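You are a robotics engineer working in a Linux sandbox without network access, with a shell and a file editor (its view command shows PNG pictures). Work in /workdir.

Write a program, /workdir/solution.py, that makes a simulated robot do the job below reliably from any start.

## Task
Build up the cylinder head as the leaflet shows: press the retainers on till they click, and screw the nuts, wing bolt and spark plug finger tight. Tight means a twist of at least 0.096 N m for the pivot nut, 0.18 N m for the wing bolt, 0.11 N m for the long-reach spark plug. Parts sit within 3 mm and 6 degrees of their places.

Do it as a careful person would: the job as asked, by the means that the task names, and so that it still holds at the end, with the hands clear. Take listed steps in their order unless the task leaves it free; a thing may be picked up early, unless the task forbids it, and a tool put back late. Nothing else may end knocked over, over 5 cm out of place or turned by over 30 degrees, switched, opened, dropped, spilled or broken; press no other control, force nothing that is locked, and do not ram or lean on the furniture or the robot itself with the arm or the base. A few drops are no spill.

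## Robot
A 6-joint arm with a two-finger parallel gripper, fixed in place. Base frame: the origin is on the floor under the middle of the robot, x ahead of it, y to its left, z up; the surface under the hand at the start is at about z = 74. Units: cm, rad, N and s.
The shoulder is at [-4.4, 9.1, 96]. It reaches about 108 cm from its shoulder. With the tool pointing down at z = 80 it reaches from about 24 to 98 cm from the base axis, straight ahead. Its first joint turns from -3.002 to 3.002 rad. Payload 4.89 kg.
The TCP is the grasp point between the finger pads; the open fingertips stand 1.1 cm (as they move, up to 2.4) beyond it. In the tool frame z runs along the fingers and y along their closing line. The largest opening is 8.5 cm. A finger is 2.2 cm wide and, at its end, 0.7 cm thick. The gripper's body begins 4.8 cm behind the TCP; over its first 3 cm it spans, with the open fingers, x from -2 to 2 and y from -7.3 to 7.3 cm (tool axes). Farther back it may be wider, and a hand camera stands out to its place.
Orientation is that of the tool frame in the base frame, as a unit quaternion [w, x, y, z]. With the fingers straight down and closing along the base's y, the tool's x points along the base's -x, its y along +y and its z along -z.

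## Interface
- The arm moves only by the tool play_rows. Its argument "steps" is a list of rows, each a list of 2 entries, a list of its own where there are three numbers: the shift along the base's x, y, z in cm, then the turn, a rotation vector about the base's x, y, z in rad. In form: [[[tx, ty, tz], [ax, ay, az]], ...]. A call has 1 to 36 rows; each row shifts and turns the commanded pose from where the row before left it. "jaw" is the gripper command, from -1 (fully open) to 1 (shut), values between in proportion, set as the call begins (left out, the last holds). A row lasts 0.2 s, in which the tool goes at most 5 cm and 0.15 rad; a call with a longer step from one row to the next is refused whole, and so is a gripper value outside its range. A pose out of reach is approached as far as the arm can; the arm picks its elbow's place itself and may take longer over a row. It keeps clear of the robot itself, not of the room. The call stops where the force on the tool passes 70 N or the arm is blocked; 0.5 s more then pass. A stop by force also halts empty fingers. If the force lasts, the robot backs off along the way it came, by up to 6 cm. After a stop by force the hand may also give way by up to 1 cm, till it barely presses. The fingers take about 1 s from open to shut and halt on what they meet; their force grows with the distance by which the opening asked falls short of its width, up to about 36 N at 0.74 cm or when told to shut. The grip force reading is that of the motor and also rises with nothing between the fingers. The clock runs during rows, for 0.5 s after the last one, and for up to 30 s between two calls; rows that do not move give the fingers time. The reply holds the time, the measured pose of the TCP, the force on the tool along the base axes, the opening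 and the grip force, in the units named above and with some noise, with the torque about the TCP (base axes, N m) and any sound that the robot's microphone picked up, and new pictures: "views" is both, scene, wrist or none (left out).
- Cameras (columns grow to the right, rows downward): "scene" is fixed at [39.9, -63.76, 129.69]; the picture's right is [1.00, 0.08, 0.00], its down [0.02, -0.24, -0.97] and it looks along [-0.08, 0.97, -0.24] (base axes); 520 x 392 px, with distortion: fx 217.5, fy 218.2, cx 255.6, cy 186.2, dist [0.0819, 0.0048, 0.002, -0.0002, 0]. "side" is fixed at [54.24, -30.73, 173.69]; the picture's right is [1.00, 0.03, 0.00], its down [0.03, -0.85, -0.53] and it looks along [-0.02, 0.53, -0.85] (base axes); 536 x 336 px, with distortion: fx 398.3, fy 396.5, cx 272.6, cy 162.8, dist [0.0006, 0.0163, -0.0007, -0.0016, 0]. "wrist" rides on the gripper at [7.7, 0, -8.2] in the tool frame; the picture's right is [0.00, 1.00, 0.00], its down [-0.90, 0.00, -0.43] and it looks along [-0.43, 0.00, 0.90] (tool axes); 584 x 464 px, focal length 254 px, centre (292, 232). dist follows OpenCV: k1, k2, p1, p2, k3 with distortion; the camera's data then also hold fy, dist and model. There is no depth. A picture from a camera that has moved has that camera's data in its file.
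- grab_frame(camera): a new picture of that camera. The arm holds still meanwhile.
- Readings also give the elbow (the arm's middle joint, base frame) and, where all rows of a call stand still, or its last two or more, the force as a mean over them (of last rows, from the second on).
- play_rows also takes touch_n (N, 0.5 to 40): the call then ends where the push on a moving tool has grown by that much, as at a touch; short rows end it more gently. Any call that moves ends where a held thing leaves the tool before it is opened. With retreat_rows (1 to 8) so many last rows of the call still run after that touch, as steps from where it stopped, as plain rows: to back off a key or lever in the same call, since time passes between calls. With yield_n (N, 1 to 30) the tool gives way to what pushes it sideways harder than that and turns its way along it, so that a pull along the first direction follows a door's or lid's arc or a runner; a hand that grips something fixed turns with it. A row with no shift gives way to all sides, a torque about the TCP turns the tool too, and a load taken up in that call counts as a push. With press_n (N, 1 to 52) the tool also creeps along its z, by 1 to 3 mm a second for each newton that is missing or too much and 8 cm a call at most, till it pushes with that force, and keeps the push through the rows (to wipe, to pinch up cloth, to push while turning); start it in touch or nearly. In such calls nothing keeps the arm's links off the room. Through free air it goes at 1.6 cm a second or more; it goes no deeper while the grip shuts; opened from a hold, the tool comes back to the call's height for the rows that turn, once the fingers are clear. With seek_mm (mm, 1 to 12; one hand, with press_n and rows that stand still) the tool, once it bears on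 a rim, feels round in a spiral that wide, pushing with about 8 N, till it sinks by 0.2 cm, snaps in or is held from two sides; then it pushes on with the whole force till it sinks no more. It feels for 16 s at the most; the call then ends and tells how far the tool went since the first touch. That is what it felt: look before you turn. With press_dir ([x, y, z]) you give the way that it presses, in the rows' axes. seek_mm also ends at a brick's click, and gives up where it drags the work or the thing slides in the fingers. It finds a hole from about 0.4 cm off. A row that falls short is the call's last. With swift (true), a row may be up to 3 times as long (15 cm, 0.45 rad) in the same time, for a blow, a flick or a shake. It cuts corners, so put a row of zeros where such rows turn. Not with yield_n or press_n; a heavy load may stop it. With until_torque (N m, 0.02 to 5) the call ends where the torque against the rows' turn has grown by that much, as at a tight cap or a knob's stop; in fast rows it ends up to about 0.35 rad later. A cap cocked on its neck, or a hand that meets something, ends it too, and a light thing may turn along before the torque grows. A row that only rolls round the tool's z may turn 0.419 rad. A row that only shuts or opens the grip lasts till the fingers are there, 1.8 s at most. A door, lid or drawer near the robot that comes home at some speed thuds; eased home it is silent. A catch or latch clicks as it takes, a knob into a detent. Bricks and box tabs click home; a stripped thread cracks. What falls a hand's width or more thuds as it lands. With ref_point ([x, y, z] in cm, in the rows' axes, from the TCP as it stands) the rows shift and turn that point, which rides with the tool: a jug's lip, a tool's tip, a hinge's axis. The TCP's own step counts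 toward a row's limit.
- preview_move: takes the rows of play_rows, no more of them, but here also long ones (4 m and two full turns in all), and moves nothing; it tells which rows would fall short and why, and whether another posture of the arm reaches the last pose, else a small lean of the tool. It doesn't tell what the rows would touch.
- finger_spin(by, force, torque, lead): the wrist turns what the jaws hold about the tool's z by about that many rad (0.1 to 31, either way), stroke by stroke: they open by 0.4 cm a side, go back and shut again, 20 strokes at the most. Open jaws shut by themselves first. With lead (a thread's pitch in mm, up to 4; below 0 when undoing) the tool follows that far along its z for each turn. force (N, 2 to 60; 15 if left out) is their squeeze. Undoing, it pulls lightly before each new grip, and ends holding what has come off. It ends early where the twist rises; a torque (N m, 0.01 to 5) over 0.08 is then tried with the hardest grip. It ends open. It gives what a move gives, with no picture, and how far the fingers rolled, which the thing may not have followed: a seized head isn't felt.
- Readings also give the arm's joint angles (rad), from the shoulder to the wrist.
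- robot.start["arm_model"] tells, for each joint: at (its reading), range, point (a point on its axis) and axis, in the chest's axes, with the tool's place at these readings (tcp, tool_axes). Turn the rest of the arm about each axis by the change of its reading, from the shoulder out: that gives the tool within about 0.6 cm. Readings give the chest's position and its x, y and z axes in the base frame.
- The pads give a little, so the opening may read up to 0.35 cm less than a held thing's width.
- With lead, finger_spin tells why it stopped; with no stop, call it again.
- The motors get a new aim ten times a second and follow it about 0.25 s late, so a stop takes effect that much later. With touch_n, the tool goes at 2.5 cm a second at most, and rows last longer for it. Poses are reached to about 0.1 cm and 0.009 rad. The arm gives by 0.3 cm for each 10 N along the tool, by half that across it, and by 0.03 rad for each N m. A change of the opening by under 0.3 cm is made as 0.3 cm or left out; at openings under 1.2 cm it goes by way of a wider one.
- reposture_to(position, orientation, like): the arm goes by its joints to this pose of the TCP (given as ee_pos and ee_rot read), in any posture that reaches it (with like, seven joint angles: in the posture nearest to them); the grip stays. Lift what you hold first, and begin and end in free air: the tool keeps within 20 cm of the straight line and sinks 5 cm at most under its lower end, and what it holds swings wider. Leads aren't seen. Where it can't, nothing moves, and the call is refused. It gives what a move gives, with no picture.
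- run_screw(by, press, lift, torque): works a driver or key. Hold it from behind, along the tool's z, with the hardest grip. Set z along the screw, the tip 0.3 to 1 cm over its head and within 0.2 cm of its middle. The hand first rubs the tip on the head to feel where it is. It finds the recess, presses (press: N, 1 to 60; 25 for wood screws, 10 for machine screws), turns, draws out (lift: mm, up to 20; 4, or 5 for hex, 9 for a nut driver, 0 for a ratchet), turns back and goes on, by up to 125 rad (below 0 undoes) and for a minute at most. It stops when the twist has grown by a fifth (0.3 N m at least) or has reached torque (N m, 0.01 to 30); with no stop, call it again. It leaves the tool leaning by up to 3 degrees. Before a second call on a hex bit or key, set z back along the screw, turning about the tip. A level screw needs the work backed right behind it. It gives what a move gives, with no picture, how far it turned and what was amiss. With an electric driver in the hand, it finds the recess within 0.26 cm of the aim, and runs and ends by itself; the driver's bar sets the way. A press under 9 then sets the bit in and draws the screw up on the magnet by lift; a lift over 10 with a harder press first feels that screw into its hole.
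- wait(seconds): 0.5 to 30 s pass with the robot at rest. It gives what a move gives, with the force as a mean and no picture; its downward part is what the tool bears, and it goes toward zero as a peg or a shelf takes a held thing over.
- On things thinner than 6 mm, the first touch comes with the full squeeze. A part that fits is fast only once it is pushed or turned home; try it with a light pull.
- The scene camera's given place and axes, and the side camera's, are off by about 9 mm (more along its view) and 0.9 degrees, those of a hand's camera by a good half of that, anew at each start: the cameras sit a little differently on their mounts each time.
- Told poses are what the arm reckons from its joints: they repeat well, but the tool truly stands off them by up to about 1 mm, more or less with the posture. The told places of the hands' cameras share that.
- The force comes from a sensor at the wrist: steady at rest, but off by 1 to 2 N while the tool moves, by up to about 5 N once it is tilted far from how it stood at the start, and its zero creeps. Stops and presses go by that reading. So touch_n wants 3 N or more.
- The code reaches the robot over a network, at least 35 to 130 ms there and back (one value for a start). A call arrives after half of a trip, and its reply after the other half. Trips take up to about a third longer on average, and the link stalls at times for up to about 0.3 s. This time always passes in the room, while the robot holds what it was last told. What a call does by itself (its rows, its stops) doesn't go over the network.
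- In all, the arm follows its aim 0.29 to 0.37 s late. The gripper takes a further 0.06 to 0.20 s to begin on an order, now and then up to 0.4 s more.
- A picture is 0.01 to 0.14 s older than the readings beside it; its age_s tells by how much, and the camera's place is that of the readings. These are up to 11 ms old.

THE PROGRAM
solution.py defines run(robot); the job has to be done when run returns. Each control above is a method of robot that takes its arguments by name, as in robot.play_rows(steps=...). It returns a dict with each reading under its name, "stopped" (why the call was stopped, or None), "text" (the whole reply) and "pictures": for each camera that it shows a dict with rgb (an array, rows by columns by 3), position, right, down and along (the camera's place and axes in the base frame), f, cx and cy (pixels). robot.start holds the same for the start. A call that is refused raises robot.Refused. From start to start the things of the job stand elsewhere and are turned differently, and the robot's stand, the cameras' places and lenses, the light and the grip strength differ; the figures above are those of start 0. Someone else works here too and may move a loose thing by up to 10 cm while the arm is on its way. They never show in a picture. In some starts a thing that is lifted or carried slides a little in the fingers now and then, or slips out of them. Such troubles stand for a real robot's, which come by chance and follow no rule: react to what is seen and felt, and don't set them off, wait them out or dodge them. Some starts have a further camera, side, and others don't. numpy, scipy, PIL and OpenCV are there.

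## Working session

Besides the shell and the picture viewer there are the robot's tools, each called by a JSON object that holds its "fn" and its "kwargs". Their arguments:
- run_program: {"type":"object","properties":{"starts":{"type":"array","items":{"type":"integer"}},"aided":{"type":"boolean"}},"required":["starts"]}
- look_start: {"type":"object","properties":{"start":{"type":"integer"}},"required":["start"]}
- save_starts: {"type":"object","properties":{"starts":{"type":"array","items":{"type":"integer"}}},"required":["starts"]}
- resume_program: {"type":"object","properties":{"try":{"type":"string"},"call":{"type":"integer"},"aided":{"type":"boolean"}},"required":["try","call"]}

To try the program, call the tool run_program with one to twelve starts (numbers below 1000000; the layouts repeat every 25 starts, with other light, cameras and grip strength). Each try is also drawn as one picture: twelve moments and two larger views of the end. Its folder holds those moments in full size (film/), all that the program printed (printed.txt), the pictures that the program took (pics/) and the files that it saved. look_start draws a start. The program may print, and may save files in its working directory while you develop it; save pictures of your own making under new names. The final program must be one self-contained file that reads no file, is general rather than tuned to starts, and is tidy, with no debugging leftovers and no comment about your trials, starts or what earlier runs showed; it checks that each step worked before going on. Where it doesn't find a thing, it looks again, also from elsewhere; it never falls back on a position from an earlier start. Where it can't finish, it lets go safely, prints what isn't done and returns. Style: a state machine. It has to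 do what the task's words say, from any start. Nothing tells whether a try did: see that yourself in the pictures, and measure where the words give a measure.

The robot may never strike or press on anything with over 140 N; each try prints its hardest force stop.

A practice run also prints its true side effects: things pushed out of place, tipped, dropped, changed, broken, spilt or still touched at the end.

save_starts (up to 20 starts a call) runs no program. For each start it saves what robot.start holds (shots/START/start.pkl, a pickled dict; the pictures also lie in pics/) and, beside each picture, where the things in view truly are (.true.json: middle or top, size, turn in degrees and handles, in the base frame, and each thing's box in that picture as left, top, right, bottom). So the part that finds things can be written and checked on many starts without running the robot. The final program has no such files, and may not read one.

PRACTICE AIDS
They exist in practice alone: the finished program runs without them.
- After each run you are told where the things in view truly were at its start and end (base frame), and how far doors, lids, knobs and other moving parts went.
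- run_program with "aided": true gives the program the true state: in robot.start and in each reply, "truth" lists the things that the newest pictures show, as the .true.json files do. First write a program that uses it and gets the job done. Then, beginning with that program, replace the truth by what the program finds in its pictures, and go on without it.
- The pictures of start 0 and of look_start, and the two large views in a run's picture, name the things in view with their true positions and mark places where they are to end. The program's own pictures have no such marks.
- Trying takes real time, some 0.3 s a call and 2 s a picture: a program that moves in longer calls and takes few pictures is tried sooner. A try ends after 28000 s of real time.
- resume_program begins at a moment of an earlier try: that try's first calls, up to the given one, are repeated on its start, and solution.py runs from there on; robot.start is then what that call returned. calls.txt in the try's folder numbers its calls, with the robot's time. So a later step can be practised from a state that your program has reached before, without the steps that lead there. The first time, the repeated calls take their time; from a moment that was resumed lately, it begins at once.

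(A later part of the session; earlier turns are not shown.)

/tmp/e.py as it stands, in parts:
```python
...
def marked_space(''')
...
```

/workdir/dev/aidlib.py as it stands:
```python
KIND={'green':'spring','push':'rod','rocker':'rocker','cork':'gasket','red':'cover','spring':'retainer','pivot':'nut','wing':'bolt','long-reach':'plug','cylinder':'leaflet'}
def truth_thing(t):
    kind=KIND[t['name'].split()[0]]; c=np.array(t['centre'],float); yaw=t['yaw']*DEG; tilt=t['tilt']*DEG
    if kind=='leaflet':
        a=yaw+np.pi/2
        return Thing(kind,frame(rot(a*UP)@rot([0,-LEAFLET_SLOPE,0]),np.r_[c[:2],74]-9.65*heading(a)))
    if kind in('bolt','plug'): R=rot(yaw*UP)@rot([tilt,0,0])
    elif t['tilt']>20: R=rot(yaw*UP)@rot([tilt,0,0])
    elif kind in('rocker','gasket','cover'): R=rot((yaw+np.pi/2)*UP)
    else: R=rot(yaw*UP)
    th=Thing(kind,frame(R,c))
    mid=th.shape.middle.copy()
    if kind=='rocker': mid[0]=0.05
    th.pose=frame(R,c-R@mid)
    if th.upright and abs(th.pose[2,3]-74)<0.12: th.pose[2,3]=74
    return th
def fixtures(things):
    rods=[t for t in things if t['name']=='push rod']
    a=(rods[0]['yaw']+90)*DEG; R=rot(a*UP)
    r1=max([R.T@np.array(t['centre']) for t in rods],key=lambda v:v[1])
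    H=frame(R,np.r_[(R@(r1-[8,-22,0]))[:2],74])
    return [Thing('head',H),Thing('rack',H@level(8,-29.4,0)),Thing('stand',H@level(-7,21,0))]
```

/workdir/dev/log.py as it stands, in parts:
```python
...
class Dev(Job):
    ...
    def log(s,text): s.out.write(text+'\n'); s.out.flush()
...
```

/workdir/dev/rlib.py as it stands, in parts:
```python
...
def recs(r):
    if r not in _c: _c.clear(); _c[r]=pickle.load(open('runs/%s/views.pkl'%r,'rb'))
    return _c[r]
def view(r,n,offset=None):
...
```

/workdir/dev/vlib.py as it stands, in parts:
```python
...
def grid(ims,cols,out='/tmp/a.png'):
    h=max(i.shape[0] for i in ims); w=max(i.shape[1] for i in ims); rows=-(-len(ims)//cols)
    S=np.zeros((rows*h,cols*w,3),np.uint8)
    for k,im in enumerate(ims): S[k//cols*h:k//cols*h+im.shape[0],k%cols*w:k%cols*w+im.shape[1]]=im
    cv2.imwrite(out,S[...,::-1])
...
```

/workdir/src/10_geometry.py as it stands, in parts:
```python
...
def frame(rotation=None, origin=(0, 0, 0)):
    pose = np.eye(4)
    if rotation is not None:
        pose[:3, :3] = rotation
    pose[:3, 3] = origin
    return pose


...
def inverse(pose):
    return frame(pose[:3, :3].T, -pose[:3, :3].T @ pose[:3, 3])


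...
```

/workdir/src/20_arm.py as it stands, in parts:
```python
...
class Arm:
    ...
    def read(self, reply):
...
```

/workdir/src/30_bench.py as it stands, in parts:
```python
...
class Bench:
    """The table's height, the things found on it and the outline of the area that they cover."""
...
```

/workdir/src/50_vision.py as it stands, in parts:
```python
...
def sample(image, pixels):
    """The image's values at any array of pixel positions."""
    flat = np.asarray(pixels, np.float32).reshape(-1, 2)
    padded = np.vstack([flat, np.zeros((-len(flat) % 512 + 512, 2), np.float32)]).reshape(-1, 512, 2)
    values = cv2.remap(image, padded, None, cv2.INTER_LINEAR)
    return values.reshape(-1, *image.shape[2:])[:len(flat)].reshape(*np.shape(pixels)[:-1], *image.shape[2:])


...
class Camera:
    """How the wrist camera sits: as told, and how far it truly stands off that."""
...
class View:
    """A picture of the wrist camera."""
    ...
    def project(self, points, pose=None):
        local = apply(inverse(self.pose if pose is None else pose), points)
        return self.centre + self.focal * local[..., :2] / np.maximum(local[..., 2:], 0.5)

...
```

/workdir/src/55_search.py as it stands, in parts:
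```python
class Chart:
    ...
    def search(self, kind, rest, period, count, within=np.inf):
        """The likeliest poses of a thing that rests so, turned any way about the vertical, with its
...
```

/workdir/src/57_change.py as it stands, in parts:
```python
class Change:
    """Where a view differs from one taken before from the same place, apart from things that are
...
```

```bash
cd /workdir; ls runs/046_start1002/pics | head -4; ls runs/046_start1002/pics | wc -l; cat runs/046_start1002/pics/$(ls runs/046_start1002/pics | grep json | tail -1) | head -c 600; echo; cat > /tmp/s.py <<'E'
exec(open('dev/rlib.py').read())
import json,resource,re
for r,ref,n0 in (('046_start1002','047_start1002',274),('046_start1013','047_start1013',246)):
    F=sorted(glob.glob('runs/%s/pics/*wrist.json'%r)); cam=Camera(); R=recs(ref)
    d0=[d for d in R if d['state']=='look'][-1]; v0=view(ref,d0['n']); mount=v0.camera.mount
    cam.offset=np.array(eval(re.search(r'cam (\(.*\))',open('runs/%s/log.txt'%r).read()).group(1)))/[1,1,1,57,57,57]
    def load(f):
        p=json.load(open(f)); p['rgb']=cv2.imread(f[:-4]+'png')[...,::-1]
        told=frame(Rotation.from_matrix(np.array([p['right'],p['down'],p['along']]).T).as_matrix(),p['position'])
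        return View(cam,p,told@inverse(mount),8.5)
    P=[np.array(json.load(open(f))['position']) for f in F]
    b=Bench(v0.table); b.things=v0.things; C=[]
    for k in range(len(F)-21,len(F)):
        c=[j for j in range(len(F)-21) if np.linalg.norm(P[j]-P[k])<.3]
        if c: C.append(Change(load(F[c[0] if c[0]<25 else c[-1]]),b.things,load(F[k]),b))
    print(r,len(C),' '.join('%.0f'%(100*x.mask.mean()) for x in C))
    centre={'046_start1002':[45.3,-17],'046_start1013':[61.7,56.6]}[r]; cell, counts = 0.35, (150, 150, 80)
    corner = np.r_[np.array(centre) - cell * counts[0] / 2, b.table + 0.15]
    cells = np.indices(counts, np.float32).reshape(3, -1).T
    votes=sum(sample(c.mask,c.view.project(corner+cell*cells)) for c in C); t0=time.time()
    print('candidates',(votes>=2).sum(),'space',marked_space(C,b,corner,cell,counts).sum(),'%.0fs'%(time.time()-t0))
    if r.endswith('1013'):
        ims=[]
        for c in sorted(C,key=lambda c:-c.mask.mean())[:4]:
            im=c.view.rgb.copy(); im[c.mask==0]//=3; ims.append(cv2.resize(im,None,fx=.6,fy=.6,interpolation=cv2.INTER_AREA))
        grid(ims,4)
E
python /tmp/s.py
```

```text
000_scene.json
000_scene.png
000_side.json
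000_side.png
214
{"position": [63.92, -14.79, 108.03], "right": [-0.9194, -0.3933, 0.0003], "down": [-0.3545, 0.8291, 0.4323], "along": [-0.1703, 0.3974, -0.9017], "f": 253.9, "cx": 292.0, "cy": 232.0, "age_s": 0.039}
046_start1002 21 3 2 2 2 7 4 1 2 1 1 4 4 2 2 3 1 2 1 1 1 1
candidates 93714 space 3068 10s
046_start1013 21 2 3 2 2 5 3 2 3 2 2 3 2 3 2 2 1 2 0 1 1 0
candidates 72935 space 1019 8s
```

```bash
cd /workdir; for f in runs/04[0-6]_*/log.txt; do awk -v r=${f:5:13} '/^PLAN bolt/{p=$4" h"$6" t"$8} /^HAND bolt/{h=$0} /^INS bolt (seat|rack)/{sub(/.*prior-err/,"",h); print r,p,h,"calls",$5}' $f; done | cut -c1-150; cat dev/hlib.py | head -30
```

```text
040_start602/ seat h1 t45  (0.15,0.06,0.02) tilt 0/1 err (0.17,0.04,0.04) tilt 0/1 calls 5
040_start610/ seat h1 t45  (0.07,0.00,0.06) tilt 0/0 err (0.08,-0.01,0.06) tilt 0/0 calls 5
040_start613/ seat h1 t45  (0.04,-0.12,-0.08) tilt 0/1 err (-0.04,-0.10,0.30) tilt 1/1 calls 5
040_start614/ rack h2 t38  (0.11,0.04,0.08) tilt 0/0 err (-0.11,0.02,-0.10) tilt 0/0 calls 4
040_start614/ seat h0 t0  (0.05,-0.10,-0.03) tilt 0/1 err (0.07,-0.07,-0.00) tilt 0/1 calls 5
040_start619/ seat h1 t45  (0.16,0.05,-0.00) tilt 0/0 err (0.14,0.04,-0.02) tilt 0/0 calls 5
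040_start622/ rack h2 t45  (0.21,-0.00,0.09) tilt 0/0 err (0.04,-0.01,-0.08) tilt 0/0 calls 4
040_start622/ seat h0 t0  (0.02,0.16,0.03) tilt 0/3 err (0.03,0.15,0.03) tilt 0/3 calls 9
040_start624/ rack h2 t45  (0.26,0.09,-0.09) tilt 0/0 err (0.26,0.06,-0.09) tilt 0/0 calls 8
040_start624/ seat h0 t0  (-0.06,0.11,0.02) tilt 0/1 err (0.01,0.09,0.07) tilt 1/1 calls 5
041_start701/ seat h1 t45  (0.12,-0.10,-0.09) tilt 0/1 err (-0.01,-0.03,0.18) tilt 1/1 calls 5
041_start703/ seat h1 t38  (-0.08,0.06,-0.01) tilt 0/1 err (-0.05,0.07,0.00) tilt 0/1 calls 5
041_start704/ seat h1 t38  (0.10,-0.03,-0.07) tilt 0/0 err (0.13,-0.02,-0.05) tilt 0/0 calls 5
041_start723/ seat h1 t45  (0.16,0.03,0.11) tilt 0/0 err (0.09,0.05,0.06) tilt 0/0 calls 5
042_start806/ seat h1 t45  (0.12,-0.05,0.12) tilt 0/0 err (0.17,-0.06,0.16) tilt 0/0 calls 5
042_start811/ seat h1 t45  (0.06,0.01,0.04) tilt 0/0 err (0.07,0.03,0.05) tilt 0/0 calls 5
046_start1000 seat h1 t45  (0.11,0.01,-0.01) tilt 0/1 err (0.16,0.01,0.03) tilt 0/1 calls 5
046_start1001 rack h2 t45  (0.09,-0.00,0.04) tilt 0/0 err (-0.05,0.00,-0.11) tilt 1/0 calls 4
046_start1001 seat h0 t0  (-0.05,0.27,-0.06) tilt 0/4 err (-0.01,0.27,-0.03) tilt 0/4 calls 53
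046_start1001 seat h0 t0  (-0.21,0.37,0.01) tilt 0/5 err (-0.19,0.39,0.03) tilt 0/5 calls 53
046_start1001 seat h0 t0  (-0.61,0.38,0.16) tilt 1/11 err (-0.60,0.37,0.18) tilt 1/11 calls 20
046_start1001 seat h1 t45  (0.10,0.02,0.02) tilt 0/1 err (0.13,0.09,0.05) tilt 1/1 calls 5
046_start1003 seat h1 t38  (-0.06,0.05,0.15) tilt 0/0 err (-0.08,0.06,0.13) tilt 0/0 calls 5
046_start1004 seat h1 t38  (0.05,0.06,-0.02) tilt 0/1 err (0.11,0.04,0.02) tilt 0/1 calls 5
046_start1006 seat h1 t45  (0.12,0.00,0.11) tilt 1/0 err (0.12,-0.01,0.11) tilt 0/0 calls 5
046_start1008 rack h2 t38  (0.11,0.04,0.02) tilt 0/0 err (-0.02,0.05,-0.08) tilt 1/0 calls 4
046_start1008 seat h0 t0  (0.01,0.11,0.09) tilt 0/1 err (0.02,0.08,0.09) tilt 0/1 calls 5
046_start1010 seat h1 t45  (0.06,-0.01,0.12) tilt 0/0 err (0.07,0.01,0.13) tilt 0/0 calls 5
046_start1011 seat h1 t45  (0.06,0.02,0.11) tilt 0/0 err (0.07,0.03,0.13) tilt 0/0 calls 5
046_start1014 seat h1 t45  (0.06,-0.14,0.06) tilt 0/1 err (-0.05,-0.06,0.21) tilt 3/1 calls 13
046_start1015 seat h1 t38  (0.04,0.08,0.13) tilt 0/2 err (-0.04,0.01,0.29) tilt 3/2 calls 13
exec(open('dev/rlib.py').read())
HH=pickle.load(open('/tmp/hands.pkl','rb'))
def hview(h):
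    cam=Camera(); cam.mounts=[h['mount']]*50; cam.offset=h['offset']; p=dict(h['pic']); p['rgb']=cv2.imdecode(p['rgb'],1)
    return View(cam,p,h['pose'],h['width'])
def herr(h,pose,tool):
    m=SHAPES[h['kind']].middle.copy()
    if h['kind']=='rocker': m[0]=.05
    return (apply(pose,m)-h['truth']['centre'])@tool[:3,:3]
```

```bash
cd /workdir; ls; ls src dev; wc -l src/*; cat dev/build.sh
```

```text
dev
pics
runs
shots
solution.py
src
start0
dev:
aidlib.py
ba.py
build.sh
cal_test.py
chk_test.py
collect.py
crops.py
dims.py
drop.py
ed.py
fall_test.py
find_test.py
hands.py
hlib.py
id2.py
id_test.py
lay.py
lg.sh
lint.py
log.py
m1.py
m2.py
m3.py
m4.py
old_bench.py
orth.py
plan_test.py
pr.sh
probes.py
rlib.py
route_test.py
sol_033.py
sol_046.py
src_v0
src_v1
src_v2
src_v3
src_v4
src_v5
story.sh
t1.py
t2.py
t3.py
t4.py
tools.py
vlib.py
x1.py
x10.py
x11.py
x12.py
x2.py
x20.py
x3.py
x4.py
x5.py
x6.py
x7.py
x8.py
x9.py
x_head.py
xbase.py

src:
10_geometry.py
20_arm.py
30_bench.py
40_planner.py
50_vision.py
55_search.py
57_change.py
58_eyes.py
60_job.py
   130 src/10_geometry.py
   188 src/20_arm.py
   317 src/30_bench.py
   383 src/40_planner.py
   268 src/50_vision.py
   112 src/55_search.py
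    87 src/57_change.py
   214 src/58_eyes.py
   609 src/60_job.py
  2308 total
#!/bin/bash
# build.sh final | build.sh [kind,kind,...] [drop kinds] [chance] [late]
cd /workdir
if [ "$1" = final ]; then cat src/[1-9]*.py > solution.py; else (cat src/[1-9]*.py dev/aidlib.py; echo "ONLY='$1'.split(',') if '$1' else None"; cat dev/log.py; if [ -n "$2" ]; then echo "DROP='$2'; CHANCE=${3:-1}; LATE=${4:-0}"; cat dev/drop.py; fi) > solution.py; fi
python -c "import ast;ast.parse(open('solution.py').read())" && python -m pyflakes solution.py 2>/dev/null | head; wc -l solution.py
```

```bash
cd /workdir; cat src/58_eyes.py
```

```text
# Turns about its own axis, in degrees, after which a thing looks much the same.
TWINS = {"head": (90, 180, 270), "rack": (180,), "cover": (90,), "gasket": (90,), "rocker": (180,),
         "nut": (20, 40), "bolt": (30, 60, 90, 120, 150), "plug": (30,)}
# The least merit of a true find.
MERITS = {"head": 0.45, "rack": 0.45, "leaflet": 0.4, "cover": 0.35, "gasket": 0.25, "spring": 0.15,
          "retainer": 0.25, "nut": 0.12, "rocker": 0.22, "rod": 0.25, "bolt": 0.22, "plug": 0.2}


def resting(thing, spread):
    """The doubt about a thing that stands or lies on something."""
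    axis = thing.pose[:3, 2]
    if thing.askew:
        return Doubt(thing.pose, thing.middle, [spread] * 3, [min(0.25, 1.5 * spread / thing.shape.radius)] * 3)
    if thing.kind == "leaflet":
        return Doubt(thing.pose, thing.pose[:3, 3], (2 * spread, 2 * spread, 0.2), (0, 0.03, 0.1 * spread),
                     rot(azimuth(axis) * UP))
    if thing.kind in SHAFTS and not thing.on_its_side:
        return Doubt(thing.pose, thing.pose[:3, 3], (0.05, 0.05, 0.1), (0.025, 0.025, 0.15 * (thing.kind != "rod")))
    yaw = min(0.15, 1.2 * spread / thing.shape.radius)
    if thing.on_its_side:
        return Doubt(thing.pose, thing.middle, (spread, spread, 0.2), (0.15, 0.06, yaw), rot(azimuth(axis) * UP))
    return Doubt(thing.pose, thing.middle, (spread, spread, 0.04),
                 (0, 0, 0 if thing.kind in ("spring", "retainer") else yaw))


def lying_flat(thing, table):
    """The doubt about a thing on its side, if nothing but the table is under it."""
    axes = rot(azimuth(thing.pose[:3, 2]) * UP)
    pose = frame(axes, table * UP) @ lying(thing.kind, thing.roll)
    pose = shifted(pose, (thing.middle - apply(pose, thing.shape.middle)) * [1, 1, 0])
    return Doubt(pose, apply(pose, thing.shape.middle), (0.1, 0.1, 0.02), (0.05, 0.001, 0.02), axes)


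class Eyes:
    """Takes pictures with the wrist camera and finds things in them."""

    def __init__(self, arm, bench):
        self.arm, self.bench = arm, bench
        self.camera = Camera()

    def snap(self):
        picture = self.arm.picture()
        return View(self.camera, picture, self.arm.pose, self.arm.width)

    def best_views(self, thing, views, count=5):
        """The nearest views that show most of the thing."""
        def distance(view):
            return np.linalg.norm(view.pose[:3, 3] - thing.middle)

        views = sorted((view for view in views if view.inside(view.project(thing.middle), 0)), key=distance)
        seen = outlines(thing, views[:2 * count], self.bench.things)
        seen.sort(key=lambda outline: distance(outline.view) / outline.share)
        return [outline.view for outline in seen[:count]]

    def settle(self, thing, views, spread, twins=False):
        """Fits a thing at rest, if asked also turned to its look-alike poses. Gives its likeness."""
        starts = [thing.pose]
        if twins:
            starts += [thing.pose @ level(0, 0, 0, turn * DEG) for turn in TWINS.get(thing.kind, ())]
            if thing.kind in ("bolt", "plug") and not thing.upright:
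                starts += [turned(pose, np.pi * UP, thing.middle) for pose in starts]
        results = []
        for thing.pose in starts:
            results.append((fit(thing, views, self.bench.things, resting(thing, spread)), thing.pose))
        best, pose = max(results, key=lambda result: result[0])
        thing.pose = pose
        if twins and thing.on_its_side and thing.kind in SHAFTS and not thing.askew:
            flat = fit(thing, views, self.bench.things, lying_flat(thing, self.bench.table))
            if flat < 0.8 * best:
                thing.pose = pose
        return best

    def home_in(self, thing, views, twins=False):
        """Fits a thing whose pose is only roughly known; a large one that lies askew takes several rounds."""
        for spread in (1.2, 0.8, 0.5) if thing.askew and thing.shape.radius > 6 else ():
            self.settle(thing, views, spread)
        return self.settle(thing, views, 0.28, twins)

    def merit(self, thing, views):
        """How sure it is that the thing stands there, by its edges and its colour. Steel may glare
        and mirrors what it lies on, so colour counts for less if that is not the table."""
        seen = outlines(thing, views, self.bench.things)
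        if len(seen) < 2:
            return 0.0
        merit = likeness(seen, thing.pose[None])[0]
        if thing.kind != "head":
            spread = np.array([0.16, 0.16, 1.2 if TINTS[thing.kind] is STEEL else 0.6]) * (2.5 if thing.askew else 1)
            merit *= np.exp(-0.5 * (((tint(thing, seen) - TINTS[thing.kind]) / spread) ** 2).sum())
        return merit

    def find(self, kinds, views, centre, half, cell, fallen=False):
        """Searches a square of the table for one thing for each entry of kinds, and adds those that
        it finds to the bench. Gives them."""
        if not kinds:
            return []
        chart = Chart(views, self.bench.table, centre, half, cell, self.bench.things)
        candidates = []
        for kind in sorted(set(kinds)):
            for rest, period in RESTS[kind][:None if fallen else 1]:
                for pose in chart.search(kind, rest, period, 3 + 3 * kinds.count(kind)):
                    thing = Thing(kind, pose)
                    close = self.best_views(thing, views)
                    self.settle(thing, close, 1.2 * cell)
                    candidates.append((self.merit(thing, close) / MERITS[kind], thing, close))
        wanted, found = list(kinds), []
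        for merit, thing, close in sorted(candidates, key=lambda entry: -entry[0] * entry[1].shape.radius ** 0.5):
            if merit > 1 and thing.kind in wanted and (thing.kind == "leaflet" or self.bench.admits(thing)):
                self.settle(thing, close, cell, twins=True)
                wanted.remove(thing.kind)
                found.append(thing)
                self.bench.things.append(thing)
        return found

    def find_askew(self, kind, traces, centre):
        """Adds to the bench a thing that has fallen near the point and may lie anyhow, on anything."""
        cell, counts = 0.35, (150, 150, 80)
        corner = np.r_[centre[:2] - cell * counts[0] / 2, self.bench.table + 0.15]
        space = marked_space(traces, self.bench, corner, cell, counts)
        candidates = []
        for pose in poses_filling(kind, space, corner, cell, 24) if space.any() else ():
            thing = Thing(kind, pose, askew=True)
            close = self.best_views(thing, [trace.view for trace in traces])
            self.home_in(thing, close)
            candidates.append((self.merit(thing, close) * self.bench.admits(thing), thing))
        merit, thing = max(candidates, key=lambda entry: entry[0], default=(0, None))
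        if merit > 0.22:
            self.bench.things.append(thing)

    def identify(self, part, views):
        """Tries every way in which a part may lie about where it seems to be, and takes the one that
        explains most of the edges. Gives its likeness."""
        bench, kind, radius = self.bench, part.kind, part.shape.radius
        starts = [(part.pose, part.askew), (part.pose, True)]
        for ground in {bench.table, part.bottom if part.bottom > bench.table + 0.3 else bench.table}:
            chart = Chart(views, ground, part.middle, 2 * radius + 3, 0.08 + 0.02 * radius)
            starts += [(pose, askew) for rest, period in RESTS[kind]
                       for pose in chart.search(kind, rest, period, 2, 1.5 + 0.15 * radius)
                       for askew in {ground > bench.table, kind in SHAFTS or ground > bench.table}]
        results = [(0, 0, *starts[0])]
        for part.pose, part.askew in starts:
            score = self.home_in(part, views, twins=True) - 0.05 * part.askew
            seen = outlines(part, views, bench.things)
            if len(seen) > 1 and bench.admits(part):
                evidence = (score - 0.22) * sum(outline.weights.sum() for outline in seen)
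                results.append((evidence, score, part.pose, part.askew))
        _, score, part.pose, part.askew = max(results, key=lambda result: result[0])
        if kind in REVERSIBLE and part.pose[2, 2] < 0:
            part.pose = turned(part.pose, np.pi * part.pose[:3, 0], apply(part.pose, part.shape.middle * UP))
        if part.pose[2, 2] > np.cos(5 * DEG):
            part.askew = False
            if kind not in SHAFTS:
                part.pose = turned(part.pose, swing(part.pose[:3, 2], UP), part.middle)
        elif bench.room_round(part) < 0.15:
            part.askew = True
        return score

    def review(self, views):
        """Takes off the bench the loose things that the views no longer show."""
        for thing in [thing for thing in self.bench.things if thing.kind in (*NAMES, "rack") and not thing.fitted]:
            close = self.best_views(thing, views)
            if len(close) > 1 and self.settle(thing, close, 0.2) < 0.2:
                self.bench.things.remove(thing)

    def find_at(self, thing, views):
        """Adds the thing to the bench if the views show it about where its pose is."""
        close = self.best_views(thing, views)
        self.settle(thing, close, 0.2, twins=True)
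        if self.merit(thing, close) > MERITS[thing.kind]:
            self.bench.things.append(thing)

    def confirm(self, thing, views):
        """Fits a thing to close views. Tells whether the newest of them shows it there."""
        self.settle(thing, views, 0.25, twins=True)
        return likeness(outlines(thing, views[-1:], self.bench.things), thing.pose[None])[0] > 0.2

    def in_hand(self, part, held, hold, shaken):
        """The pose of the held part in the tool frame, as a picture shows it now. It is taken to
        have slid or swivelled in the fingers only if it fits clearly better so."""
        view = self.snap()
        start, axes = view.tool @ held, view.tool[:3, :3]
        point = apply(start, hold.point)
        doubts = [(0.0, Doubt(start, point, (0.07, 0.04, 0.07), (0.006, 0.008, 0.006), axes))]
        for way in {tuple(np.round(way, 1)) for way in (axes[:, 2], -UP)}:
            way = unit(np.array(way))
            doubts += [(0.06, Doubt(shifted(start, slide * way), point + slide * way, (0.08, 0.04, 0.2),
                                    (0.008, 0.02, 0.008), rot(swing(axes[:, 2], way)) @ axes))
                       for slide in (-0.5, 0.4, 0.9)]
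        if shaken or part.kind != "rod":
            doubts.append((0.1, Doubt(start, point, (0.3, 0.04, 0.3), (0.008, 0.08, 0.008), axes)))
        seen, results = Thing(part.kind, start), []
        for handicap, doubt in doubts:
            results.append((fit(seen, [view], [], doubt, 800) - handicap, seen.pose))
        return inverse(view.tool) @ max(results, key=lambda result: result[0])[1]

    def inspect(self, part, views, starts):
        """Fits a part that has been put on, from each of some poses. Gives its best likeness, or 0 if
        what is there has another colour."""
        yaw = 0.15 if part.kind in ("nut", "bolt", "plug") else 0.05 * (part.kind in TWINS)
        results = []
        for part.pose in starts:
            doubt = Doubt(part.pose, part.middle, (0.15, 0.15, 0.2), (0.02, 0.02, yaw))
            results.append((fit(part, views, self.bench.things, doubt), part.pose))
        best, part.pose = max(results, key=lambda result: result[0])
        hue = tint(part, outlines(part, views, self.bench.things)) - TINTS[part.kind]
        return best * (np.hypot(*hue[:2]) < 0.3)

    def raise_bench(self, rise):
        """Corrects the height of all that was seen, and the camera's place along the tool."""
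        self.camera.offset[:3] -= rise * self.camera.mount[2, :3]
        self.bench.table += rise
        for thing in self.bench.things:
            thing.pose = shifted(thing.pose, rise * UP)
```

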